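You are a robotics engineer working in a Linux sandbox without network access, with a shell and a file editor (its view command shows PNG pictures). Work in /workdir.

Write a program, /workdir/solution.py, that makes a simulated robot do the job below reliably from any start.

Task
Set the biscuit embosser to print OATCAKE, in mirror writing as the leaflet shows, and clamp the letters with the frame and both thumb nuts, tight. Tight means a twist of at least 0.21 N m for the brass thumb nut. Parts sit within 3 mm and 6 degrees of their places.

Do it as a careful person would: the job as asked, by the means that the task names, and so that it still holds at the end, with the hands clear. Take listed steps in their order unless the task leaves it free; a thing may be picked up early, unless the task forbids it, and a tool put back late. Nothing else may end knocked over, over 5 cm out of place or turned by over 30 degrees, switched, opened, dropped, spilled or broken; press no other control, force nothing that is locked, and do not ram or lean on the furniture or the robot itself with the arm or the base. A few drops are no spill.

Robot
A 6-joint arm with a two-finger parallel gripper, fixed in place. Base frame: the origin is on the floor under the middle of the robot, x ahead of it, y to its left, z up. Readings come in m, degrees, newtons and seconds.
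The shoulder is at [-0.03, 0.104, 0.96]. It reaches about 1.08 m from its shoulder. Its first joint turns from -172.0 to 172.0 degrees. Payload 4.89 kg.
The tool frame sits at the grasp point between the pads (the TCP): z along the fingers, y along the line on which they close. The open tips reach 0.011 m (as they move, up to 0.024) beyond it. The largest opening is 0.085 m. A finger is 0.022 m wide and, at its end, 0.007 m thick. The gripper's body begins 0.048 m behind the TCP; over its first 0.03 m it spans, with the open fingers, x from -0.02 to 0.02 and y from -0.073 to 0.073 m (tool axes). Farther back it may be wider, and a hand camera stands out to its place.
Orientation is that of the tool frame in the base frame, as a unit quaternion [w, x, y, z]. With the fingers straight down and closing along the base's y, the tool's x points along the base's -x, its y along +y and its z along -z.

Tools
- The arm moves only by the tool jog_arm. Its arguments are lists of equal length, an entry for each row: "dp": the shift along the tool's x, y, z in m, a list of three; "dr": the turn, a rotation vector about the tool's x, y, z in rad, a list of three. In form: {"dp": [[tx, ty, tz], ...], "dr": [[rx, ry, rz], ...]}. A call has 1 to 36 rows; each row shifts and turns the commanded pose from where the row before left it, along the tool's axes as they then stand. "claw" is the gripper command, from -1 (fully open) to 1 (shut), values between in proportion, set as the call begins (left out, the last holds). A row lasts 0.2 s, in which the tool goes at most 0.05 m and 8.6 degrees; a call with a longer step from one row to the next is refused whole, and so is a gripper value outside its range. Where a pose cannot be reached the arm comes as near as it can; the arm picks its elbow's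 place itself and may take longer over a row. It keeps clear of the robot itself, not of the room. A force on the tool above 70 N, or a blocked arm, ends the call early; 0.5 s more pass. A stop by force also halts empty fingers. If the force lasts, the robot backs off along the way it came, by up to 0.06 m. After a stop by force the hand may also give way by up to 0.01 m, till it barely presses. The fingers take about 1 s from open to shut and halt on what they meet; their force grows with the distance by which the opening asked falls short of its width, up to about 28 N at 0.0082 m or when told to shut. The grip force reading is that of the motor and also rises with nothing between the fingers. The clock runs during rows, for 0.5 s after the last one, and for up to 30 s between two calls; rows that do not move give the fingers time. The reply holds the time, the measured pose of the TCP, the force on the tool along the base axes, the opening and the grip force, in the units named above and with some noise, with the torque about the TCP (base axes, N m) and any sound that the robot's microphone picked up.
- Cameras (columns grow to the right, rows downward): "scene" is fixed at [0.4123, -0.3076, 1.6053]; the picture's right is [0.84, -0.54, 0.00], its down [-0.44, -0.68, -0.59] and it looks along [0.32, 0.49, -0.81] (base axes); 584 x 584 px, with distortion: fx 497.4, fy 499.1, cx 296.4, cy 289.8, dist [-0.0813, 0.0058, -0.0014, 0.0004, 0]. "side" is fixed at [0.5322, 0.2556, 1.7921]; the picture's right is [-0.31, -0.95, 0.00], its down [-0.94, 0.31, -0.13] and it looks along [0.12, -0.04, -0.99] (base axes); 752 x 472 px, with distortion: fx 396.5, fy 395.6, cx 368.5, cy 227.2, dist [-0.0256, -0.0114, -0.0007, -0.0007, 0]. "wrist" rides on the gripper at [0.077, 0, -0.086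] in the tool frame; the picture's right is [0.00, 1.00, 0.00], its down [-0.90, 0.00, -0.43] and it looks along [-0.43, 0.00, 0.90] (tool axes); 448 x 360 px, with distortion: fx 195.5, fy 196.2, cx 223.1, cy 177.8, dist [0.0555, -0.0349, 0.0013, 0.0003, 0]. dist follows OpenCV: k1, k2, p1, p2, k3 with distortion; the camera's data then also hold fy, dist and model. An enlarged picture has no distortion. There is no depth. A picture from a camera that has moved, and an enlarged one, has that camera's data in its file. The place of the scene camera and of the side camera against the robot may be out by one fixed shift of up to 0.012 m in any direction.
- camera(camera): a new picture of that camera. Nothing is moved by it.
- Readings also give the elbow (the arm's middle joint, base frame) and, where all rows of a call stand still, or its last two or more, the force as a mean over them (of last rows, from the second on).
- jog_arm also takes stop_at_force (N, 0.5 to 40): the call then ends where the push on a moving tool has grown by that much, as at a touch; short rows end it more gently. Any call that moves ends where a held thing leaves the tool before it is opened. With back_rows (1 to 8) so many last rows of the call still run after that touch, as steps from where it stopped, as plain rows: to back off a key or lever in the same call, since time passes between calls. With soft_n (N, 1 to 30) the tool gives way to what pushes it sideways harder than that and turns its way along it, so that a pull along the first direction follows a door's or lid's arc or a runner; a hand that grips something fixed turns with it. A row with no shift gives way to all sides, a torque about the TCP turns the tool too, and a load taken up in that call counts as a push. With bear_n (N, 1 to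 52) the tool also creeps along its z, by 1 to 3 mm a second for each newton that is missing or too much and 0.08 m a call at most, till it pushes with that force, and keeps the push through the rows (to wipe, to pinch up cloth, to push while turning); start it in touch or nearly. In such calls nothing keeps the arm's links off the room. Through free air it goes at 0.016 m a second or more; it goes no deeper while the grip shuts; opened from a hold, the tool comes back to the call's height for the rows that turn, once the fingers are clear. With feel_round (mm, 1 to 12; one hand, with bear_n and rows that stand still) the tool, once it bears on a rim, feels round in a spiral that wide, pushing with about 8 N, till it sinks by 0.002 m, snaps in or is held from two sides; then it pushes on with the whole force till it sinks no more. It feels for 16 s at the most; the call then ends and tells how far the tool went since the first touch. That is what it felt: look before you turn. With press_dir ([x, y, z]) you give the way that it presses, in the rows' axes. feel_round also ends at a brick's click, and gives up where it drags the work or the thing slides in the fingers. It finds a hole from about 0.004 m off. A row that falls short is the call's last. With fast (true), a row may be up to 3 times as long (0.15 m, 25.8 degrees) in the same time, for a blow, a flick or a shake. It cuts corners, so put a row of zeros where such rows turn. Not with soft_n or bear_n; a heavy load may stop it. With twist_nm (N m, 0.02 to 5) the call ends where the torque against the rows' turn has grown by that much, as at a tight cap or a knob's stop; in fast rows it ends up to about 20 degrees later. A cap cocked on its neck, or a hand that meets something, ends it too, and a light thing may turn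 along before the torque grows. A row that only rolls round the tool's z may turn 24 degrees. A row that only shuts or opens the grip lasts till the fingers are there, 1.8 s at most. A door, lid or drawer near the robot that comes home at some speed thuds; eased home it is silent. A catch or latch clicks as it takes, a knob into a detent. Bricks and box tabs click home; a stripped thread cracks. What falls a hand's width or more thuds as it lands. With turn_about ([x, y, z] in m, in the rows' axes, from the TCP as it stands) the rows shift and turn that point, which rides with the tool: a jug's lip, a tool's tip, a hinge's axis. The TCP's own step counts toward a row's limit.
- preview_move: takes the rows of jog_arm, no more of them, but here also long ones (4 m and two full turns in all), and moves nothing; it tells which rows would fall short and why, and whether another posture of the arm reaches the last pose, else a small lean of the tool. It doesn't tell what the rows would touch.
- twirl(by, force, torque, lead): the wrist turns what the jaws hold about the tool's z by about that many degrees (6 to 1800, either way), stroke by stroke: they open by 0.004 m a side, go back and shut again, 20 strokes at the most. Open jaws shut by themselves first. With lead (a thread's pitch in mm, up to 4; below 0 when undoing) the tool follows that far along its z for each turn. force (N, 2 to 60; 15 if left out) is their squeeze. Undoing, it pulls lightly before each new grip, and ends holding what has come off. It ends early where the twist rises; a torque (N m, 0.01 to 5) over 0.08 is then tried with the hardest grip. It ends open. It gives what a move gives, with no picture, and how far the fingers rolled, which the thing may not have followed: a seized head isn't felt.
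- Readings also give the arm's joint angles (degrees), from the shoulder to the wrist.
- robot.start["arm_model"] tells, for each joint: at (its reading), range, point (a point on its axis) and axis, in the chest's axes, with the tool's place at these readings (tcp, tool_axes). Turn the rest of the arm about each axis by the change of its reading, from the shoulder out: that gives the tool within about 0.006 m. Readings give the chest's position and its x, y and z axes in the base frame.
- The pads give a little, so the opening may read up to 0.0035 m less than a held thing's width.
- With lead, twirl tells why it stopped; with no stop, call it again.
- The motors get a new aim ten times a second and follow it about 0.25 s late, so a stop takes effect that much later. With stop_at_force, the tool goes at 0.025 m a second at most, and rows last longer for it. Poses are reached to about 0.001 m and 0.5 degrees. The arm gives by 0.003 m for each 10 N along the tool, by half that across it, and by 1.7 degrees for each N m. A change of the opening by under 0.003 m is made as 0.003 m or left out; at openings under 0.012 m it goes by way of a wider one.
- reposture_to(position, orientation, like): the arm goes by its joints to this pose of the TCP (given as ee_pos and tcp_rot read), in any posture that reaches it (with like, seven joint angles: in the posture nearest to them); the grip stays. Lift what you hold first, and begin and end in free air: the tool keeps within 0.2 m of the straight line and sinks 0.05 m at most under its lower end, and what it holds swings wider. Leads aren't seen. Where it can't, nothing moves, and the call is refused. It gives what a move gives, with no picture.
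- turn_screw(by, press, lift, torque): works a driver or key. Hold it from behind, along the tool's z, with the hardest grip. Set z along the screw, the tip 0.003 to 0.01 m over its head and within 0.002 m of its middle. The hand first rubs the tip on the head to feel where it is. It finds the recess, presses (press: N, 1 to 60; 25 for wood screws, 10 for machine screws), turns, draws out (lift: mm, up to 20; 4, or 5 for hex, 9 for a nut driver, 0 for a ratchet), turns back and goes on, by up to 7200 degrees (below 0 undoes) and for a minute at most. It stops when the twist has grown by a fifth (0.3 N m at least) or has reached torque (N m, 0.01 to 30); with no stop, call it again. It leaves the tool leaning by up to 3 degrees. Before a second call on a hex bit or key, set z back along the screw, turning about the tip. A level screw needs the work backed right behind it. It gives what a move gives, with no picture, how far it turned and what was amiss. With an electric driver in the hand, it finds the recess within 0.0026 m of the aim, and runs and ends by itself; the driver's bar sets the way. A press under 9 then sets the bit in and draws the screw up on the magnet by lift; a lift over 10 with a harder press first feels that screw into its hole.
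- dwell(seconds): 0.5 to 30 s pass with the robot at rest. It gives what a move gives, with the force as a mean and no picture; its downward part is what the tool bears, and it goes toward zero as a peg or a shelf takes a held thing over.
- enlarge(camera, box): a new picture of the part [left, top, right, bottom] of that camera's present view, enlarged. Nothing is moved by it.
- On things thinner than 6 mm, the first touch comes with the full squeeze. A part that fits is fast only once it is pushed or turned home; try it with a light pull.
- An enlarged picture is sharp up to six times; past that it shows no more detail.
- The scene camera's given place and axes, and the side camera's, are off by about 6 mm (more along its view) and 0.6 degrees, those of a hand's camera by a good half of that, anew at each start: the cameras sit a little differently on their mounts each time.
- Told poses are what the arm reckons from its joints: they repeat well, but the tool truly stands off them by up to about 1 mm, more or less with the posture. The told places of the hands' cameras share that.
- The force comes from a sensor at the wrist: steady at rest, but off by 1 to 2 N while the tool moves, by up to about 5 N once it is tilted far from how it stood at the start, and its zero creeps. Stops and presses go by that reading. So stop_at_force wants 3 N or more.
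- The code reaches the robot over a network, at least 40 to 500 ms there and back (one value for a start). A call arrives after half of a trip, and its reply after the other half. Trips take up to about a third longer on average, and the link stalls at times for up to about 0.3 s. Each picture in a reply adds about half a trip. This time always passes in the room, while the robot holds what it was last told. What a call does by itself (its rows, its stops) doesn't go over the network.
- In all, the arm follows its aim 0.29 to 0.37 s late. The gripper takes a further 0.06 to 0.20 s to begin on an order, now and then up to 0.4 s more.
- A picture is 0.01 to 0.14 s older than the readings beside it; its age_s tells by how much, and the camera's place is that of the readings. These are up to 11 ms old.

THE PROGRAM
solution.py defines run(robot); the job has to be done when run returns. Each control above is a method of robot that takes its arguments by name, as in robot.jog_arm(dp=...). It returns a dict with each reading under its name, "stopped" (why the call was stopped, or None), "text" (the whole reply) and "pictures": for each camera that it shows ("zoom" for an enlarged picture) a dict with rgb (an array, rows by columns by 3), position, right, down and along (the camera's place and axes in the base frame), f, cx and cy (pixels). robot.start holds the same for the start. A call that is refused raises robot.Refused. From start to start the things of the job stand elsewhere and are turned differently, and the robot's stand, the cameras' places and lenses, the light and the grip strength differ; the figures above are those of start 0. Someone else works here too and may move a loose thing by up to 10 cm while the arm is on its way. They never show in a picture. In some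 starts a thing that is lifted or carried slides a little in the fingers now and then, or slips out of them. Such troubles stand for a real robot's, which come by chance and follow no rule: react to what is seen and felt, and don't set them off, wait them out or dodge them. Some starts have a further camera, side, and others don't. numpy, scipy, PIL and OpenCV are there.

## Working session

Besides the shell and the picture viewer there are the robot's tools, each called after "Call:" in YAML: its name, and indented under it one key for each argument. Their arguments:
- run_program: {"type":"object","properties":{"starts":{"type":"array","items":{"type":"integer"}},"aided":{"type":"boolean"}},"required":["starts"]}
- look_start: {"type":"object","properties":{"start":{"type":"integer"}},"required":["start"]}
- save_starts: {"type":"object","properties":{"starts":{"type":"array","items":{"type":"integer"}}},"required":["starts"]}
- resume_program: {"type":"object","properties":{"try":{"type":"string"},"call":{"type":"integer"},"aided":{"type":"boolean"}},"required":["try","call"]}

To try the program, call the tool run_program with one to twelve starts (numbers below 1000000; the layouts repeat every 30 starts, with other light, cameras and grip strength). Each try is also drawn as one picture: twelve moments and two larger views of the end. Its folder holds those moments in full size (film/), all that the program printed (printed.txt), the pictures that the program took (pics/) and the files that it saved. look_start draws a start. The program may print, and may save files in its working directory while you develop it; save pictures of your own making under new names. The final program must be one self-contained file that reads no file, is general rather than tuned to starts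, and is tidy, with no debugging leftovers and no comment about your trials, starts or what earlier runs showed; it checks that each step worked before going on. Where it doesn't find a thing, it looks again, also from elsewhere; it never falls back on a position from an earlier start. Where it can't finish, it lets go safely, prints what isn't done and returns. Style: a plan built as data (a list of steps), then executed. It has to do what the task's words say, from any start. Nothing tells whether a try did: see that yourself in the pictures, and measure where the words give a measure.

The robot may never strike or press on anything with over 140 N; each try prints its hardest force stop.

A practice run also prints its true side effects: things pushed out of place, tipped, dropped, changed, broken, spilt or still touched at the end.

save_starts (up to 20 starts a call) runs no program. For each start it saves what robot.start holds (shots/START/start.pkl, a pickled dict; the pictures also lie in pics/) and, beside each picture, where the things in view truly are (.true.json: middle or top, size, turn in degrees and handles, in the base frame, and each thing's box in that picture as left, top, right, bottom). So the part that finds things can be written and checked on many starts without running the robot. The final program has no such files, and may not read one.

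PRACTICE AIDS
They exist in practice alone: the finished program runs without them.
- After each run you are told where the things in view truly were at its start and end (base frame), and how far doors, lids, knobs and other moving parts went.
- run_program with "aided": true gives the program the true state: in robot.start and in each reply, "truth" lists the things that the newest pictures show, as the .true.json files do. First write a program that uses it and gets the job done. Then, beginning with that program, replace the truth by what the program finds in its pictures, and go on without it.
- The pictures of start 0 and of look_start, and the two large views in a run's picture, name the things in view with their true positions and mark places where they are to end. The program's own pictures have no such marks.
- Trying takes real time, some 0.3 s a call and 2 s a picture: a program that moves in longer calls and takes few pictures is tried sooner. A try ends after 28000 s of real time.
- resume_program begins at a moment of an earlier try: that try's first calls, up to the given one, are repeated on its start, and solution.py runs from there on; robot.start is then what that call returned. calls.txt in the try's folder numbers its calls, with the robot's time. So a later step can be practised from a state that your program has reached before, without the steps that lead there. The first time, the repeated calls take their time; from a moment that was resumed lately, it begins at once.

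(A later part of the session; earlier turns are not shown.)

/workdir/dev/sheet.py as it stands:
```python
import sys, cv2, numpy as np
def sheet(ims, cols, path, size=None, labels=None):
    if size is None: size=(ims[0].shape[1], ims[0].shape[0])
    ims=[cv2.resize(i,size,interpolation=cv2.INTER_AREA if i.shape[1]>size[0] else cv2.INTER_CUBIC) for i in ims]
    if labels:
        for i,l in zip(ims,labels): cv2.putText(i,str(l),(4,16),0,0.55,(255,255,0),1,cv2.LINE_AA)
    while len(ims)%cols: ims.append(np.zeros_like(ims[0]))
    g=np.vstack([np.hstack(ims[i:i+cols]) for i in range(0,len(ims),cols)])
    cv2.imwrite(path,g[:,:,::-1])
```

View /workdir/dev/a.png

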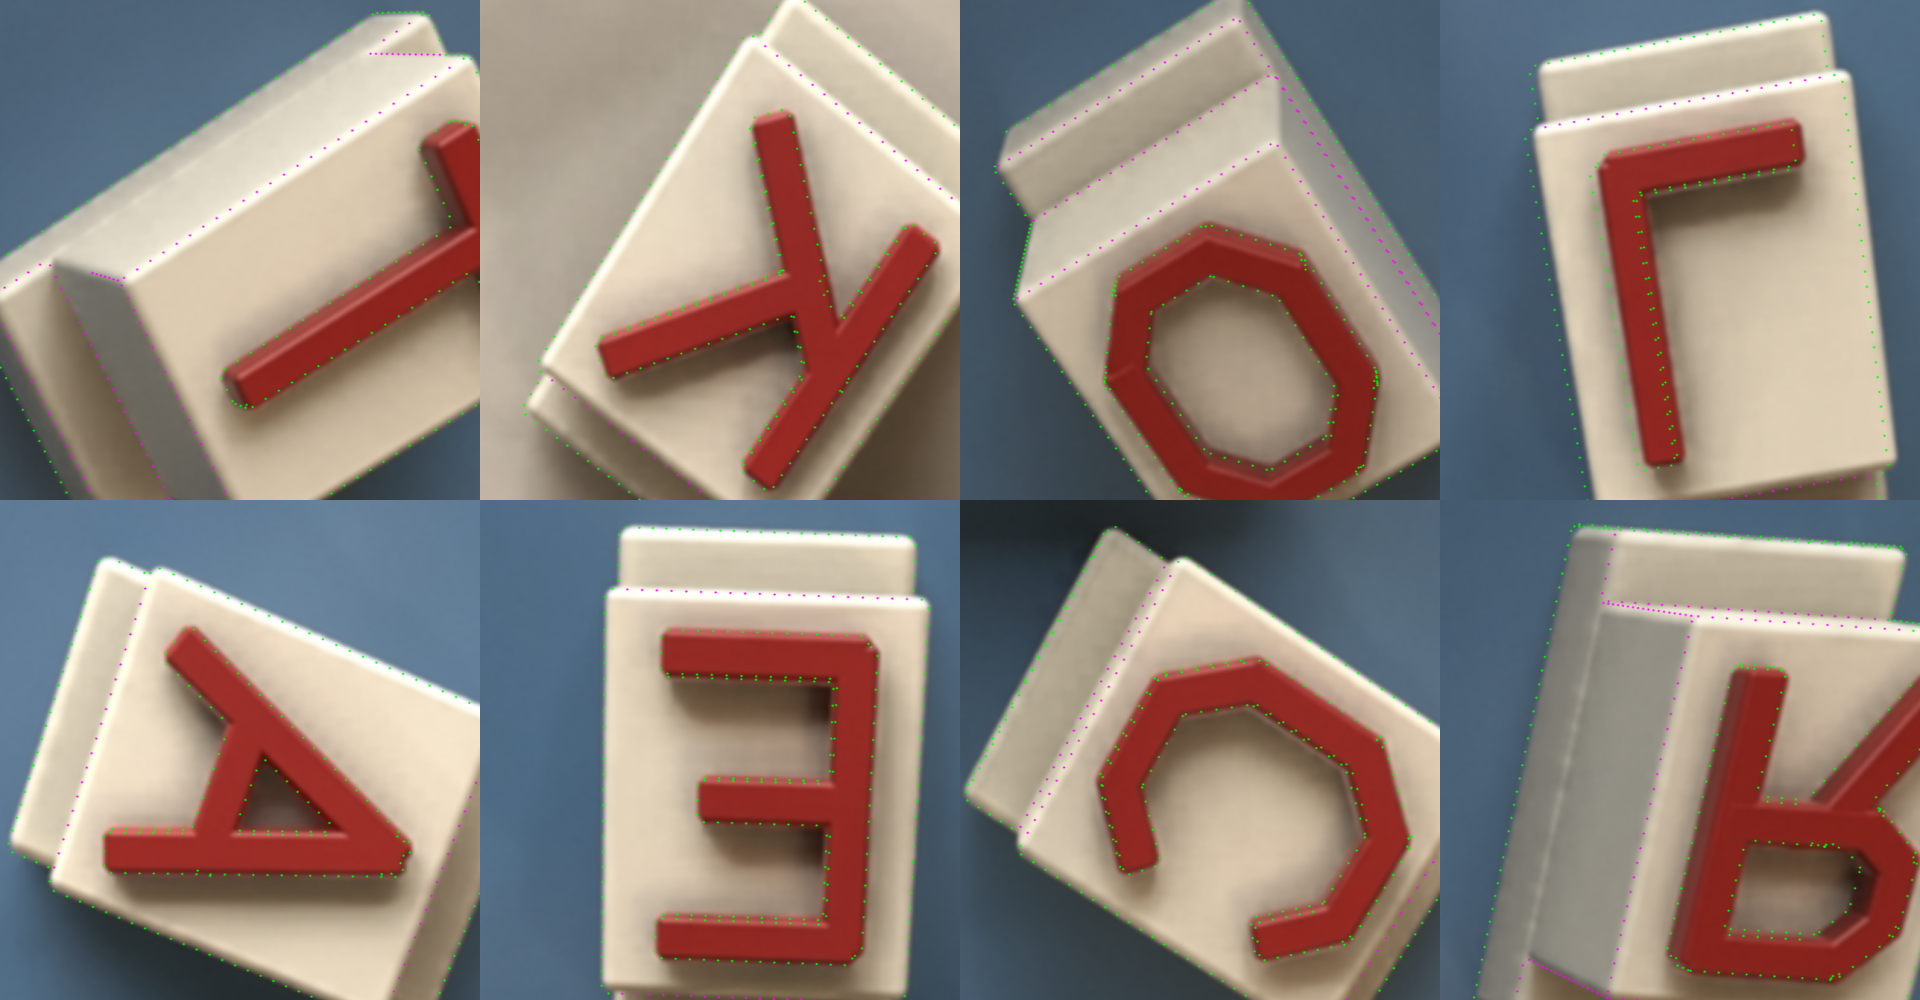

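```bash
cd /workdir; ls; ls src dev runs; cat src/p0_head.py src/p1_shapes.py
```

```text
dev
pics
runs
shots
solution.py
src
start0
dev:
a.png
b.png
base.py
geo.py
geo2.py
grid0.png
grid1.png
lib.py
m1.py
m2.py
mount19.pkl
sheet.py
t1.py

runs:
003_start8
004_start1
005_start8
006_start8
007_start19
008_start10
008_start14

src:
p0_head.py
p1_shapes.py
p2_vision.py
"""Sets the biscuit embosser to print OATCAKE and clamps the letters.

The wrist camera is calibrated on the spot, and every part is measured by
fitting its known shape to enlarged pictures.  The job is the list of steps
that make_plan() builds; each step is checked before the next one begins.
Lengths are in metres and angles in radians unless a name says otherwise.
"""
from dataclasses import dataclass
from itertools import product

import cv2
import numpy as np
from scipy.spatial.transform import Rotation

MM = 1e-3
DEG = np.pi / 180
X, Y, Z = np.eye(3)


class Trouble(Exception):
    """An action did not work out; the step may be tried again."""


# ---------------------------------------------------------------- poses

def turn(vector):
    """The 4x4 pose that only turns, by a rotation vector."""
    pose = np.eye(4)
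    pose[:3, :3] = cv2.Rodrigues(np.asarray(vector, float))[0]
    return pose


def shift(vector):
    """The 4x4 pose that only shifts."""
    pose = np.eye(4)
    pose[:3, 3] = vector
    return pose


def from_axes(x, z, origin=(0, 0, 0)):
    """The pose with this z axis whose x axis is as near to x as can be."""
    z = unit(z)
    x = unit(x - z * (x @ z))
    pose = shift(origin)
    pose[:3, :3] = np.column_stack([x, np.cross(z, x), z])
    return pose


def level_pose(origin, yaw):
    return shift(origin) @ turn(Z * yaw)


def inverse(pose):
    result = np.eye(4)
    result[:3, :3] = pose[:3, :3].T
    result[:3, 3] = -pose[:3, :3].T @ pose[:3, 3]
    return result


def apply(pose, points):
    return np.asarray(points) @ pose[:3, :3].T + pose[:3, 3]


def unit(vectors):
    vectors = np.asarray(vectors, float)
    return vectors / np.maximum(np.linalg.norm(vectors, axis=-1, keepdims=True), 1e-12)


def rotation_vector(pose):
    return Rotation.from_matrix(pose[:3, :3]).as_rotvec()


def gap(a, b):
    """Distance and angle between two poses."""
    between = inverse(a) @ b
    return np.linalg.norm(between[:3, 3]), np.linalg.norm(rotation_vector(between))


def yaw_of(pose):
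    return np.arctan2(pose[1, 0], pose[0, 0])


def tilt_of(pose):
    return np.arccos(np.clip(pose[2, 2], -1, 1))


def heading(angle):
    return np.array([np.cos(angle), np.sin(angle), 0.0])


# ---------------------------------------------------------------- shapes

WHITE, RED, STEEL, GREEN, BRASS, BLUE, HOLE, BLACK = range(8)


class Shape:
    """A rigid body of convex prisms: (outline, bottom, top, colour), in mm."""

    def __init__(self, prisms, spacing=1.5, bevel=0.0):
        self.prisms = [(np.asarray(outline, float) * MM, low * MM, high * MM, colour)
                       for outline, low, high, colour in prisms]
        self.bevel = bevel * MM
        normals, offsets, self.first_face, self.corners, edges = [], [], [], [], []
        for outline, low, high, colour in self.prisms:
            count = len(outline)
            under = np.column_stack([outline, np.full(count, low)])
            over = np.column_stack([outline, np.full(count, high)])
            sides = unit(np.cross(np.roll(under, -1, 0) - under, Z))
            self.first_face.append(len(offsets))
            normals += [*sides, Z, -Z]
            offsets += [*np.sum(sides * under, 1), high, -low]
            self.corners.append(np.vstack([under, over]))
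            for i in range(count):
                j = (i + 1) % count
                edges += [(over[i], over[j], sides[i], Z, colour),
                          (under[i], under[j], sides[i], -Z, colour),
                          (under[j], over[j], sides[i], sides[j], colour)]
        self.normals, self.offsets = np.array(normals), np.array(offsets)
        self.colours = np.array([prism[3] for prism in self.prisms])
        everything = np.vstack(self.corners)
        self.middle = (everything.min(0) + everything.max(0)) / 2
        self.radius = np.linalg.norm(everything - self.middle, axis=1).max()
        self._sample_edges(edges, spacing * MM)

    def _sample_edges(self, edges, spacing):
        rows = []
        for number, (start, end, left, right, colour) in enumerate(edges):
            length = np.linalg.norm(end - start)
            if length < 0.3 * MM:
                continue
            count = max(1, round(length / spacing))
            for share in (np.arange(count) + 0.5) / count:
                rows.append([*(start + share * (end - start)), *((end - start) / length),
                             *left, *right, colour, number])
        rows = np.array(rows)
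        self.edge_points, self.edge_ways = rows[:, 0:3], rows[:, 3:6]
        self.edge_faces = rows[:, 6:9], rows[:, 9:12]
        self.edge_colours, self.edge_numbers = rows[:, 12].astype(int), rows[:, 13].astype(int)

    def distance(self, points):
        """A lower bound on each point's distance from the body; below 0 inside."""
        beyond = points @ self.normals.T - self.offsets
        return np.maximum.reduceat(beyond, self.first_face, axis=1).min(1)

    def cast(self, origin, rays):
        """Range (inf for a miss), colour and face normal where each ray first hits."""
        slope = rays @ self.normals.T
        slope[np.abs(slope) < 1e-9] = 1e-9
        crossing = (self.offsets - self.normals @ origin) / slope
        entering = np.where(slope < 0, crossing, -np.inf)
        enters = np.maximum.reduceat(entering, self.first_face, axis=1)
        leaves = np.minimum.reduceat(np.where(slope > 0, crossing, np.inf), self.first_face, axis=1)
        enters[(enters > leaves) | (enters < 0)] = np.inf
        ranges = enters.min(1)
        return ranges, self.colours[enters.argmin(1)], self.normals[(entering == ranges[:, None]).argmax(1)]


def box(xs, ys, zs, colour):
    (x0, x1), (y0, y1) = sorted(xs), sorted(ys)
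    return [(x0, y0), (x1, y0), (x1, y1), (x0, y1)], min(zs), max(zs), colour


def disc(x, radius, zs, colour, sides=16):
    angles = np.arange(sides) * 2 * np.pi / sides
    return np.column_stack([x + radius * np.cos(angles), radius * np.sin(angles)]), *zs, colour


def stroke(start, end):
    """One raised bar of a letter."""
    way = unit(np.subtract(end, start))
    side = 1.5 * np.array([-way[1], way[0]])
    start, end = start - 0.75 * way, end + 0.75 * way
    return [start - side, end - side, end + side, start + side], 28, 31, RED


# The mirrored letters as lines on a block's face, in mm, with y towards the letter's top.
GLYPHS = {
    "O": [[(-3.5, 9), (3.5, 9), (7, 4.5), (7, -4.5), (3.5, -9), (-3.5, -9), (-7, -4.5), (-7, 4.5), (-3.5, 9)]],
    "A": [[(-7, -9), (0, 9), (7, -9)], [(-4.5, -3), (4.5, -3)]],
    "T": [[(-7, 9), (7, 9)], [(0, 9), (0, -9)]],
    "C": [[(-7, 5.4), (-3.5, 9), (3.5, 9), (7, 4.5), (7, -4.5), (3.5, -9), (-3.5, -9), (-7, -5.4)]],
    "K": [[(5.6, 9), (5.6, -9)], [(5.6, -1), (-7, 9)], [(1, 2), (-7, -9)]],
    "E": [[(-6.3, 9), (5.6, 9), (5.6, -9), (-6.3, -9)], [(5.6, 0), (-3.5, 0)]],
    "L": [[(5.6, 9), (5.6, -9), (-6.3, -9)]],
    "R": [[(5.6, -9), (5.6, 9), (-3.5, 9), (-6.3, 6), (-6.3, 3), (-3.5, 0), (5.6, 0)], [(-1, 0), (-7, -9)]],
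}
POCKET_PITCH, STUD_X = 26.2, 111.7


def block_shape(lines):
    body = [box((-11, 11), (-18, 18), (0, 8), WHITE), box((-11, 11), (-13, 13), (8, 28), WHITE)]
    return Shape(body + [stroke(*pair) for line in lines for pair in zip(line, line[1:])], 1.0, 0.5)


def bed_shape():
    prisms = [box((-130, 130), (-30, 30), (0, 10), STEEL)]
    for sign in (-1, 1):
        prisms += [box((-130, 130), (sign * 18.6, sign * 30), (10, 18), STEEL),
                   box((sign * (3.5 * POCKET_PITCH - 1.5), sign * 130), (-18.6, 18.6), (10, 18), STEEL),
                   disc(sign * STUD_X, 4, (18, 47), STEEL)]
    for x in (np.arange(6) - 2.5) * POCKET_PITCH:
        prisms.append(box((x - 1.5, x + 1.5), (-18.6, 18.6), (10, 18), STEEL))
    return Shape(prisms, 2.0, 0.5)


def frame_shape():
    prisms = []
    for sign in (-1, 1):
        prisms += [box((-91.5, 91.5), (sign * 14, sign * 26), (0, 6), GREEN),
                   box((sign * 91.5, sign * 128), (-26, 26), (0, 6), GREEN),
                   disc(sign * STUD_X, 4.8, (6, 6.02), HOLE)]
    return Shape(prisms, 2.0, 0.3)


def nut_shape():
    return Shape([disc(0, 15, (0, 16), BRASS, 12), disc(0, 4.3, (16, 16.02), HOLE),
                  disc(0, 4.3, (-0.02, 0), HOLE)], 1.0)


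SHAPES = {letter: block_shape(lines) for letter, lines in GLYPHS.items()}
SHAPES.update(bed=bed_shape(), frame=frame_shape(), nut=nut_shape(),
              board=Shape([box((-390, 390), (-170, 170), (-10, 0), BLUE)], 8.0, 2.0))


@dataclass(eq=False)
class Thing:
    """A body and its pose in the base frame.  Every part's origin is under its middle."""
    kind: str
    pose: np.ndarray

    @property
    def shape(self):
        return SHAPES[self.kind]

    @property
    def middle(self):
        return apply(self.pose, self.shape.middle)


def tip_reach(opening):
    """How far the finger tips stand beyond the TCP; the fingers swing on links."""
    return np.sqrt(0.0571 ** 2 - (opening / 2 - 0.0049) ** 2) - 0.0325


def hand_shape(opening, spacing=50.0):
    """The gripper and its camera in the tool frame."""
    half, tip = opening / 2 / MM, tip_reach(opening) / MM
    prisms = [box((-20, 20), (-45, 45), (-78, -48), BLACK), disc(0, 45, (-190, -78), BLACK, 8),
              box((40, 103), (-14, 14), (-135, -78), BLACK), box((-68, -35), (-20, 20), (-125, -72), BLACK)]
    for sign in (-1, 1):
        prisms += [box((-11, 11), (sign * half, sign * (half + 7)), (tip - 38, tip), BLACK),
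                   box((-8, 8), (sign * (half + 7), sign * (half + 14)), (tip - 38, tip - 2), BLACK),
                   box((-20, 20), (sign * half, sign * (half + 33)), (tip - 62, tip - 38), BLACK),
                   box((-15, 15), (sign * 20, sign * 73), (-100, tip - 62), BLACK)]
    return Shape(prisms, spacing)
```

```bash
cd /workdir; cat src/p2_vision.py; cat dev/lib.py dev/base.py
```

```text
# ---------------------------------------------------------------- pictures

class Lens:
    """What is known about a camera beyond what its pictures tell."""

    def __init__(self):
        self.mount = np.eye(4)
        self.gains = np.ones(3, np.float32)


class View:
    """An enlarged picture, and the bodies (shape, pose) that were in its way."""

    def __init__(self, picture, lens, hand=None):
        self.lens = lens
        self.told = shift(picture["position"])
        axes = np.column_stack([picture[axis] for axis in ("right", "down", "along")])
        self.told[:3, :3] = Rotation.from_matrix(axes).as_matrix()
        self.f, self.centre = picture["f"], np.array([picture["cx"], picture["cy"]])
        self.rgb = cv2.GaussianBlur(np.asarray(picture["rgb"], np.float32), (0, 0), 0.8)
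        self.size = np.array(self.rgb.shape[1::-1])
        self.hand = [hand] if hand else []

    @property
    def pose(self):
        return self.told @ self.lens.mount

    @property
    def origin(self):
        return self.pose[:3, 3]

    def project(self, points):
        local = apply(inverse(self.pose), points)
        return self.centre + self.f * local[..., :2] / np.maximum(local[..., 2:], 1e-6)

    def rays(self, pixels):
        flat = (np.asarray(pixels, float) - self.centre) / self.f
        return unit(np.concatenate([flat, np.ones_like(flat[..., :1])], -1) @ self.pose[:3, :3].T)

    def on_level(self, pixels, z):
        rays = self.rays(pixels)
        return self.origin + rays * (z - self.origin[2]) / rays[..., 2:]

    def pixel_size(self, points):
        return apply(inverse(self.pose), points)[..., 2] / self.f

    def inside(self, pixels, margin=0):
        return np.all((pixels >= margin) & (pixels <= self.size - 1 - margin), axis=-1)

    def shows(self, points, margin=0):
        """Which of the points lie in the picture and not behind the hand."""
        points = np.atleast_2d(points)
        ranges = cast(self.hand, self.origin, unit(points - self.origin))[0]
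        return self.inside(self.project(points), margin) & (ranges > np.linalg.norm(points - self.origin, axis=1))

    def mask(self, colour):
        r, g, b = np.moveaxis(self.rgb * self.lens.gains + 4, -1, 0)
        if colour == RED:
            return (r > 1.65 * g) & (r > 1.5 * b) & (g < 1.45 * b) & (r > g + 22)
        if colour == BRASS:
            return (r > 1.75 * b) & (g > 1.45 * b) & (r > g) & (r < 1.7 * g) & (r > b + 20)
        if colour == GREEN:
            return (g > 1.25 * r) & (g > 1.12 * b) & (g > r + 8)
        return (b > 1.25 * r) & (b > 1.08 * g) & (b > r + 8)


def sample(image, pixels):
    """The image at fractional pixels, given as a grid (rows, columns, 2)."""
    return cv2.remap(np.asarray(image, np.float32), np.asarray(pixels, np.float32), None, cv2.INTER_LINEAR)


def cast(bodies, origin, rays):
    """Range, colour and normal of each ray's first hit among bodies (shape, pose)."""
    ranges, colours, normals = np.full(len(rays), np.inf), np.full(len(rays), -1), np.zeros((len(rays), 3))
    for shape, pose in bodies:
        towards = apply(pose, shape.middle) - origin
        near = np.nonzero(np.linalg.norm(np.cross(rays, towards), axis=1) < shape.radius)[0]
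        if len(near):
            hit, colour, normal = shape.cast(apply(inverse(pose), origin), rays[near] @ pose[:3, :3])
            first = hit < ranges[near]
            near = near[first]
            ranges[near], colours[near], normals[near] = hit[first], colour[first], normal[first] @ pose[:3, :3].T
    return ranges, colours, normals


# ---------------------------------------------------------------- fitting a shape to pictures

# The mix of r, g and b that rises on entering a patch of each colour.
COLOUR_STEP = {RED: (0.9, -0.9, 0.0), GREEN: (-0.5, 1.5, -1.0)}


class Outline:
    """The points on a body's edges that one view ought to show."""

    def __init__(self, view, shape, pose, others):
        self.view = view
        points = apply(pose, shape.edge_points)
        pixel = np.median(view.pixel_size(points))
        rays = unit(points - view.origin)
        across = np.cross(rays, shape.edge_ways @ pose[:3, :3].T)
        kept = np.nonzero(view.inside(view.project(points), 4) & (np.linalg.norm(across, axis=1) > 0.3))[0]
        hidden = cast([(shape, pose), *others, *view.hand], view.origin, rays[kept])[0]
        kept = kept[hidden > np.linalg.norm(points[kept] - view.origin, axis=1) - 0.15 * MM]
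        points, across, own = points[kept], unit(across[kept]), shape.edge_colours[kept]

        step = across * max(0.4 * MM, 1.5 * pixel)
        (range_a, colour_a, normal_a), (range_b, colour_b, normal_b) = (
            cast([(shape, pose)], view.origin, unit(points + sign * step - view.origin)) for sign in (1, -1))
        border = (colour_a != colour_b) & ((colour_a == own) | (colour_b == own))
        jump = np.abs(np.minimum(range_a, 9) - np.minimum(range_b, 9)) > 4 * MM
        fold = (colour_a == own) & (colour_b == own) & (jump | (np.sum(normal_a * normal_b, 1) < 0.7))
        coloured = np.isin(own, list(COLOUR_STEP))
        useful = (border & ((own != WHITE) | ((colour_a != RED) & (colour_b != RED)))) | (fold & ~coloured)
        for sign in (4, -4):
            beside = unit(points + sign * step - view.origin)
            useful &= cast(view.hand, view.origin, beside)[0] > np.linalg.norm(points - view.origin, axis=1)

        local = across @ pose[:3, :3]
        left, right = (faces[kept] for faces in shape.edge_faces)
        outward = local * np.sign(np.sum(local * (left + right), 1))[:, None]
        grazing = (np.sum(outward * left, 1) > 0) & (np.sum(outward * right, 1) > 0)
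        rounding = np.where(grazing[:, None], outward, unit(left + right)) - (left + right)
        rounding[np.sum(left * right, 1) > 0.5] = 0
        self.points = (shape.edge_points[kept] + shape.bevel * rounding)[useful]
        self.across = (local * np.where(colour_b == own, -1, 1)[:, None])[useful]
        self.colours, self.numbers = own[useful], shape.edge_numbers[kept][useful]
        self.weights = np.where(coloured, 1.0, np.where(border, 0.6, 0.25))[useful]

    def search(self, pose, reach, slip=(0, 0)):
        """Looks across each edge, up to reach (m) to either side, for the step that shows it."""
        view, points = self.view, apply(pose, self.points)
        pixels = view.project(points)
        self.normals = unit(view.project(points + 1e-4 * self.across @ pose[:3, :3].T) - pixels)
        pixels = pixels + slip
        span = max(2.5, reach / np.median(view.pixel_size(points)))
        offsets = np.linspace(-span, span, 2 * int(min(span * 1.5, 30)) + 1)
        lines = pixels[:, None] + offsets[:, None] * self.normals[:, None]
        step = max(0.75, offsets[1] - offsets[0]) * self.normals[:, None]
        rise = (sample(view.rgb, lines + step) - sample(view.rgb, lines - step)) * view.lens.gains
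        smooth, count = rise.copy(), np.ones(len(rise))
        for by in (-1, 1):
            same = np.roll(self.numbers, by) == self.numbers
            smooth[same] += np.roll(rise, by, 0)[same]
            count += same
        smooth /= count[:, None, None]
        strength = np.linalg.norm(smooth, axis=2) / 1.7
        for colour, mix in COLOUR_STEP.items():
            strength[self.colours == colour] = np.maximum(smooth[self.colours == colour] @ np.float32(mix), 0)
        strength[~view.inside(lines, 2)] = 0
        peaks = (strength[:, 1:-1] >= strength[:, :-2]) & (strength[:, 1:-1] > strength[:, 2:])
        appeal = peaks * np.sqrt(strength[:, 1:-1]) * np.exp(-(offsets[1:-1] / span) ** 2)
        best, rows = appeal.argmax(1) + 1, np.arange(len(points))
        before, top, after = (strength[rows, best + i] for i in (-1, 0, 1))
        vertex = np.clip(0.5 * (before - after) / np.minimum(before - 2 * top + after, -1e-6), -0.5, 0.5)
        self.found = pixels + (offsets[best] + vertex * (offsets[1] - offsets[0]))[:, None] * self.normals
        self.trust = (appeal.max(1) > 0) * np.clip((top - 2.0) / 6.0, 0, 1)

    def residuals(self, pose, slip=(0, 0)):
        """Misfit in pixels, and its slopes for a twist of the body and of the camera."""
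        view, points = self.view, apply(pose, self.points)
        local = apply(inverse(view.pose), points)
        misfit = np.sum((view.project(points) + slip - self.found) * self.normals, 1)
        depth = -np.sum(self.normals * local[:, :2], 1) / local[:, 2]
        slope = np.column_stack([self.normals, depth]) * view.f / local[:, 2:]
        in_body = slope @ view.pose[:3, :3].T @ pose[:3, :3]
        return (misfit, np.hstack([in_body, np.cross(self.points, in_body)]),
                -np.hstack([slope, np.cross(local, slope)]))


# How far a fit may stray from its guess: shifts along, then turns about, the body's x, y and z.
FREE = (0.02, 0.02, 0.02, 0.5, 0.5, 0.5)
LEVEL = (0.02, 0.02, 0.02, 1e-6, 1e-6, 0.5)
SLIDING = (0.02, 0.02, 1e-7, 1e-6, 1e-6, 0.5)
MOUNT_PLAY = (3 * MM,) * 3 + (0.5 * DEG,) * 3
POSE_SCATTER = 0.15 * MM


def twist_of(pose):
    return np.concatenate([pose[:3, 3], rotation_vector(pose)])


def fit(shape, guess, views, others=(), play=FREE, reaches=(3, 1.5, 0.8, 0.5), calibrate=False):
    """Moves a shape onto its edges in the views, searching as far as each of reaches (mm) in turn.

    Returns the pose and the share of its edges that were found there.  With
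    calibrate, the mount of the views' camera is fitted as well.
    """
    pose, lens, slips = guess.copy(), views[0].lens, np.zeros((len(views), 2))
    scatter = [POSE_SCATTER / view.pixel_size(apply(guess, shape.middle)) for view in views]
    stiffness = np.concatenate([play, MOUNT_PLAY if calibrate else [1e-9] * 6, np.repeat(scatter, 2)]) ** -2.0
    outlines = []
    for stage, reach in enumerate(reaches):
        if stage == 0 or reaches[stage - 1] > 1:
            outlines = [(i, Outline(view, shape, pose, others)) for i, view in enumerate(views)]
            outlines = [(i, outline) for i, outline in outlines if len(outline.points) >= 8]
        if not outlines:
            return guess, 0.0
        for _ in range(2):
            for i, outline in outlines:
                outline.search(pose, reach * MM, slips[i])
            for _ in range(3):
                strayed = np.concatenate([twist_of(inverse(guess) @ pose), twist_of(lens.mount) * calibrate,
                                          slips.ravel()])
                normal, pull = np.diag(stiffness), stiffness * strayed
                for i, outline in outlines:
                    misfit, body, camera = outline.residuals(pose, slips[i])
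                    slopes = np.zeros((len(misfit), len(stiffness)))
                    slopes[:, :12] = np.hstack([body, camera])
                    slopes[:, 12 + 2 * i:14 + 2 * i] = outline.normals
                    scale = max(0.7, 0.3 * reach * MM / POSE_SCATTER * scatter[i])
                    weights = outline.weights * outline.trust / (1 + (misfit / scale) ** 2) / scale ** 2 / 4
                    normal += slopes.T @ (slopes * weights[:, None])
                    pull += slopes.T @ (weights * misfit)
                size = np.sqrt(np.diag(normal))
                step = -np.linalg.solve(normal / np.outer(size, size), pull / size) / size
                pose = pose @ shift(step[:3]) @ turn(step[3:6])
                if calibrate:
                    lens.mount = lens.mount @ shift(step[6:9]) @ turn(step[9:12])
                slips += step[12:].reshape(-1, 2)
    found = total = 0.0
    for i, outline in outlines:
        allowed = max(1.0, 0.3 * MM / POSE_SCATTER * scatter[i])
        close = np.abs(outline.residuals(pose, slips[i])[0]) < allowed
        found += np.sum(outline.weights * outline.trust * close)
        total += np.sum(outline.weights)
    return pose, found / total


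import glob
for _f in sorted(glob.glob('/workdir/src/p[0-9]*.py')):
    exec(compile(open(_f).read(), _f, 'exec'))
import pickle, time, json
from sheet import sheet
def draw(view, shape, pose, others=(), scale=2):
    im = cv2.resize(np.clip(view.rgb,0,255).astype(np.uint8), None, fx=scale, fy=scale, interpolation=cv2.INTER_CUBIC)
    o = Outline(view, shape, pose, others)
    if len(o.points):
        for (u,v),w in zip(view.project(apply(pose,o.points)), o.weights):
            cv2.circle(im, (int(((u+.5)*scale-.5)*16), int(((v+.5)*scale-.5)*16)), 14, (0,255,0) if w>0.5 else (255,0,255), -1, cv2.LINE_AA, 4)
    return im
def show(T): return '%s yaw %.2f tilt %.2f'%(np.round(T[:3,3]*1e3,2), yaw_of(T)/DEG, tilt_of(T)/DEG)
import numpy as np, pickle, cv2
from scipy.spatial.transform import Rotation as Rot

def rv(v): return Rot.from_rotvec(np.asarray(v, float)).as_matrix()
def down(yaw, tilt=0.0):
    R = rv([0, 0, np.radians(yaw)]) @ np.diag([-1., 1, -1])
    return R @ rv([0, np.radians(tilt), 0])
CAM_P = np.array([0.077, 0, -0.086])
_s = 0.4307; _c = 0.9025
CAM_R = np.array([[0, 1, 0], [-_c, 0, -_s], [-_s, 0, _c]]).T

class Arm:
    def __init__(s, robot):
        s.r = robot; s.take(robot.start); s.log = []
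    def take(s, r):
        s.last = r
        if 'ee_pos' in r:
            s.p = np.array(r['ee_pos']); q = r['tcp_rot']
            s.R = Rot.from_quat([q[1], q[2], q[3], q[0]]).as_matrix()
        return r
    def go(s, p, R=None, step=0.04, **kw):
        R = s.R if R is None else R
        p = np.asarray(p, float)
        w = Rot.from_matrix(s.R.T @ R).as_rotvec()
        n = int(max(1, np.ceil(np.linalg.norm(p - s.p) / step), np.ceil(np.degrees(np.linalg.norm(w)) / 8)))
        dp, dr = [], []; Rc = s.R
        for i in range(n):
            dp.append((Rc.T @ (p - s.p) / n).tolist()); dr.append((w / n).tolist()); Rc = Rc @ rv(w / n)
        r = s.take(s.r.jog_arm(dp=dp, dr=dr, **kw))
        print('go', np.round(p, 4), 'err mm', np.round((s.p - p) * 1e3, 1), 'deg', np.round(np.degrees(Rot.from_matrix(R.T @ s.R).as_rotvec()), 2), r['stopped'], r['joint angles'], r['wrist_force'], r['gripper_width'])
        return r
    def zoom(s, P, size, tag=''):
        c = s.p + s.R @ CAM_P; d = (s.R @ CAM_R).T @ (np.asarray(P) - c)
        u = 223.1 + 195.5 * d[0] / d[2]; v = 177.8 + 196.2 * d[1] / d[2]
        h = 195.5 * size / d[2] / 2
        r = s.r.enlarge(camera='wrist', box=[int(u - h * 1.25), int(v - h), int(u + h * 1.25), int(v + h)])
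        pic = r['pictures']['zoom']; pic['tag'] = tag; pic['p'] = s.p.copy(); pic['R'] = s.R.copy()
        s.log.append(pic); return pic
    def view(s, P, yaw, tilt, dist, off=0.0):
        R = down(yaw, tilt); Rc = R @ CAM_R
        ray = Rc @ np.array([0, -np.sin(np.radians(off)), np.cos(np.radians(off))])
        c = np.asarray(P) - ray * dist
        return s.go(c - R @ CAM_P, R)
```

View /workdir/start0/pics/000_scene.png

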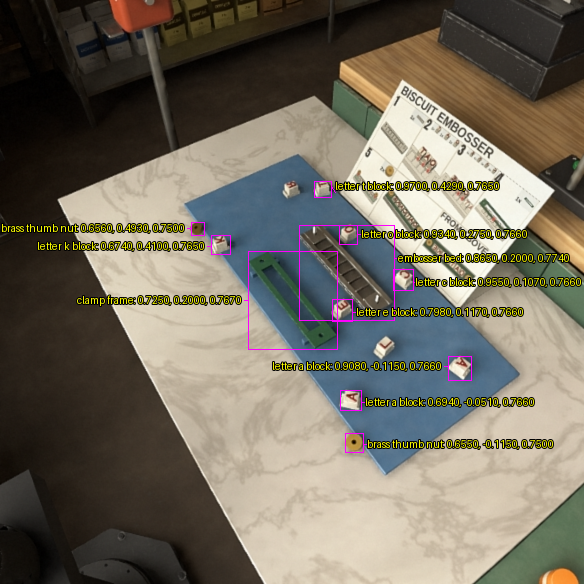

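View /workdir/start0/pics/000_wrist.png

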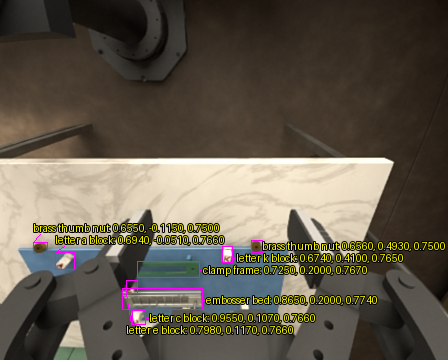

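```bash
cd /workdir; python3 -c "
import pickle,json
s=pickle.load(open('shots/0/start.pkl','rb'))
for k,v in s.items():
    if k=='pictures':
        for c,p in v.items(): print(c,{a:(b if a!='rgb' else b.shape) for a,b in p.items()})
    else: print(k, v)
"; ls shots/0 shots/0/pics; cat shots/0/pics/000_side.true.json | head -c 3500; cat dev/m1.py | head -60
```

```text
stopped None
text t: 0.0
ee_pos: [0.3152, 0.3973, 1.0865]
tcp_rot: [0.0, 0.0, 1.0, 0.0]
wrist_force: [0.0, 0.0, 0.0]
ft_torque: [0.0, 0.0, 0.0]
gripper_width: 0.0852
gripper_force: 0.1
joint angles: [40.8, -4.7, 0.0, 102.8, 98.1, 90.0, 40.8]
elbow: [0.0291, -0.0179, 1.384]
chest position: [0.0002, -0.0001, 0.9602]
chest axes: [[1.0, -0.0002, 0.0], [0.0002, 1.0, 0.0], [0.0, 0.0, 1.0]]
t 0.0
ee_pos [0.3152, 0.3973, 1.0865]
tcp_rot [0.0, 0.0, 1.0, 0.0]
wrist_force [0.0, 0.0, 0.0]
ft_torque [0.0, 0.0, 0.0]
gripper_width 0.0852
gripper_force 0.1
joint angles [40.8, -4.7, 0.0, 102.8, 98.1, 90.0, 40.8]
elbow [0.0291, -0.0179, 1.384]
chest position [0.0002, -0.0001, 0.9602]
chest axes [[1.0, -0.0002, 0.0], [0.0002, 1.0, 0.0], [0.0, 0.0, 1.0]]
scene {'position': array([ 0.4123, -0.3076,  1.6053]), 'right': array([ 0.8395, -0.5433,  0.    ]), 'down': array([-0.4404, -0.6805, -0.5857]), 'along': array([ 0.3182,  0.4917, -0.8106]), 'f': 497.4, 'cx': 296.4, 'cy': 289.8, 'fy': 499.1, 'dist': array([-0.0813,  0.0058, -0.0014,  0.0004,  0.    ]), 'model': 'radial', 'age_s': 0.112, 'rgb': (584, 584, 3)}
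wrist {'position': array([0.2382, 0.3967, 1.172 ]), 'right': array([ 2.0e-04,  1.0e+00, -1.5e-03]), 'down': array([9.024e-01, 5.000e-04, 4.309e-01]), 'along': array([ 0.4309, -0.0015, -0.9024]), 'f': 195.5, 'cx': 223.1, 'cy': 177.8, 'fy': 196.2, 'dist': array([ 0.0555, -0.0349,  0.0013,  0.0003,  0.    ]), 'model': 'radial', 'age_s': 0.048, 'rgb': (360, 448, 3)}
side {'position': array([0.5322, 0.2556, 1.7921]), 'right': array([-0.31  , -0.9507,  0.    ]), 'down': array([-0.9426,  0.3074, -0.1306]), 'along': array([ 0.1242, -0.0405, -0.9914]), 'f': 396.5, 'cx': 368.5, 'cy': 227.2, 'fy': 395.6, 'dist': array([-0.0256, -0.0114, -0.0007, -0.0007,  0.    ]), 'model': 'radial', 'age_s': 0.102, 'rgb': (472, 752, 3)}
arm_model {'at': [40.83, -4.73, 0.0, 102.81, 98.06, 90.02, 40.84], 'range': [[-170.0, 170.0], [-95.0, 112.0], [0.0, 0.0], [2.0, 164.0], [-66.0, 273.0], [-170.0, 170.0], [-175.0, 175.0]], 'point': [[0.06, 0.0, 0.0], [-0.0302, 0.1044, 0.0], [-0.0302, 0.1044, 0.0], [0.0289, -0.0176, 0.4236], [0.3226, 0.2361, 0.3685], [0.2395, 0.3322, 0.3685], [0.3152, 0.3976, 0.2684]], 'axis': [[0.0, 0.0, 1.0], [-0.6538, 0.7567, 0.0], [0.0, 0.0, 0.0], [-0.6538, 0.7567, 0.0], [0.6538, -0.7567, 0.0], [-0.7567, -0.6538, 0.0003], [0.0, -0.0005, -1.0]], 'slides': [False, False, False, False, False, False, False], 'tcp': [0.3152, 0.3975, 0.1264], 'tool_axes': [[-1.0, 0.0002, 0.0], [0.0002, 1.0, -0.0005], [0.0, -0.0005, -1.0]]}
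shots/0:
pics
start.pkl

shots/0/pics:
000_scene.json
000_scene.png
000_scene.true.json
000_side.json
000_side.png
000_side.true.json
000_wrist.json
000_wrist.png
000_wrist.true.json
{"time_s": 0.0, "things": [{"name": "embosser bed", "centre": [0.865, 0.2, 0.774], "size": [0.26, 0.06, 0.048], "yaw": -90.0, "tilt": 0, "foot_top_z": [0.75, 0.798], "box": [300, 128, 400, 180]}, {"name": "letter o block", "centre": [0.934, 0.275, 0.766], "size": [0.022, 0.036, 0.031], "yaw": -87.0, "tilt": 0, "foot_top_z": [0.75, 0.781], "box": [310, 130, 323, 147]}, {"name": "letter a block", "centre": [0.908, -0.115, 0.766], "size": [0.022, 0.036, 0.031], "yaw": -168.0, "tilt": 0, "foot_top_z": [0.75, 0.781], "box": [446, 96, 462, 112]}, {"name": "letter t block", "centre": [0.97, 0.429, 0.765], "size": [0.022, 0.036, 0.031], "yaw": 74.0, "tilt": 0, "foot_top_z": [0.75, 0.781], "box": [252, 137, 263, 152]}, {"name": "letter c block", "centre": [0.955, 0.107, 0.766], "size": [0.022, 0.036, 0.031], "yaw": 10.0, "tilt": 0, "foot_top_z": [0.75, 0.781], "box": [365, 105, 380, 121]}, {"name": "letter a block", "centre": [0.694, -0.051, 0.766], "size": [0.022, 0.036, 0.031], "yaw": 43.0, "tilt": 0, "foot_top_z": [0.75, 0.781], "box": [452, 176, 466, 191]}, {"name": "letter k block", "centre": [0.674, 0.41, 0.765], "size": [0.022, 0.036, 0.031], "yaw": -98.0, "tilt": 0, "foot_top_z": [0.75, 0.781], "box": [290, 238, 302, 253]}, {"name": "letter e block", "centre": [0.798, 0.117, 0.766], "size": [0.022, 0.036, 0.031], "yaw": -86.0, "tilt": 0, "foot_top_z": [0.75, 0.781], "box": [381, 159, 394, 175]}, {"name": "clamp frame", "centre": [0.725, 0.2, 0.767], "size": [0.256, 0.052, 0.006], "yaw": -90.0, "tilt": 0, "foot_top_z": [0.764, 0.77], "box": [317, 177, 416, 226]}, {"name": "brass thumb nut", "centre":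 [0.656, 0.493, 0.75], "size": [0.03, 0.03, 0.016], "yaw": 156.0, "tilt": 19, "foot_top_z": [0.736, 0.764], "box": [263, 257, 275, 268]}, {"name": "brass thumb nut", "centre": [0.655, -0.115, 0.75], "size": [0.03, 0.03, 0.016], "yaw": 18.0, "tilt": 18, "foot_top_z": [0.736, 0.763], "box": [481, 185, 492, 196]}]}import pickle, numpy as np, cv2
from base import *
from sheet import sheet
from scipy.optimize import least_squares
L=pickle.load(open('../runs/005_start8/log.pkl','rb'))
for p in L[:8]+L[16:22]:
    Rc=np.array([p['right'],p['down'],p['along']]).T
    print(np.round(p['R'].T@(p['position']-p['p'])*1e3,2), np.round(np.degrees(Rot.from_matrix(CAM_R.T@p['R'].T@Rc).as_rotvec()),3), p['f'],p['cx'],p['cy'],p['age_s'])
def red(p):
    a=p['rgb'].astype(float); return (a[...,0]-0.5*(a[...,1]+a[...,2]))/(a.sum(2)/3+20)
def cam(p,c):
    Rc=np.array([p['right'],p['down'],p['along']]).T
    return p['position']+Rc@c[:3], Rc@rv(c[3:])
def proj(p,c,X):
    o,R=cam(p,c); d=(X-o)@R
    return np.stack([p['cx']+p['f']*d[...,0]/d[...,2],p['cy']+p['f']*d[...,1]/d[...,2]],-1)
# calibrate on centroid of red T
cs=[]
for p in L[16:22]+[L[9]]:
    m=red(p)>0.5; y,x=np.nonzero(m); cs.append([x.mean(),y.mean()])
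def res(x):
    return np.concatenate([proj(p,x[:6],x[6:9])-c for p,c in zip(L[16:22]+[L[9]],cs)]+[x[:3]/0.003,x[3:6]/0.006])
r=least_squares(res,np.r_[np.zeros(6),0.797,0.376,0.78],x_scale=0.001); print(r.x,np.round(r.fun,1))
cal=r.x[:6]
def rect(p,c,yaw,z,h=0.02,n=600):
    g=(np.arange(n)-(n-1)/2)*2*h/n
    X,Y=np.meshgrid(g,-g); R=rv([0,0,np.radians(yaw)])
    P=np.stack([X,Y,0*X],-1)@R.T+[c[0],c[1],z]
    uv=proj(p,cal,P).astype(np.float32)
    return cv2.remap(p['rgb'],uv[...,0],uv[...,1],cv2.INTER_CUBIC)
tr=dict(a=(6,.989,-.133,23),c=(7,.952,.037,-115),l=(8,.815,-.05,-81),t=(9,.797,.376,101),k=(10,.67,.334,-138),o=(11,.939,.36,123),r=(12,.905,.42,-94),e=(13,.858,-.18,-12))
ims=[]
for k,(i,x,y,yaw) in tr.items():
    im=rect(L[i],(x,y),yaw,0.781,0.016,480)
    for g in range(0,480,30):
        im[g,::3]=0; im[::3,g]=0
    im[240]=0; im[:,240]=0
    ims.append(im)
sheet(ims,4,'a.png',labels=list(tr))
```

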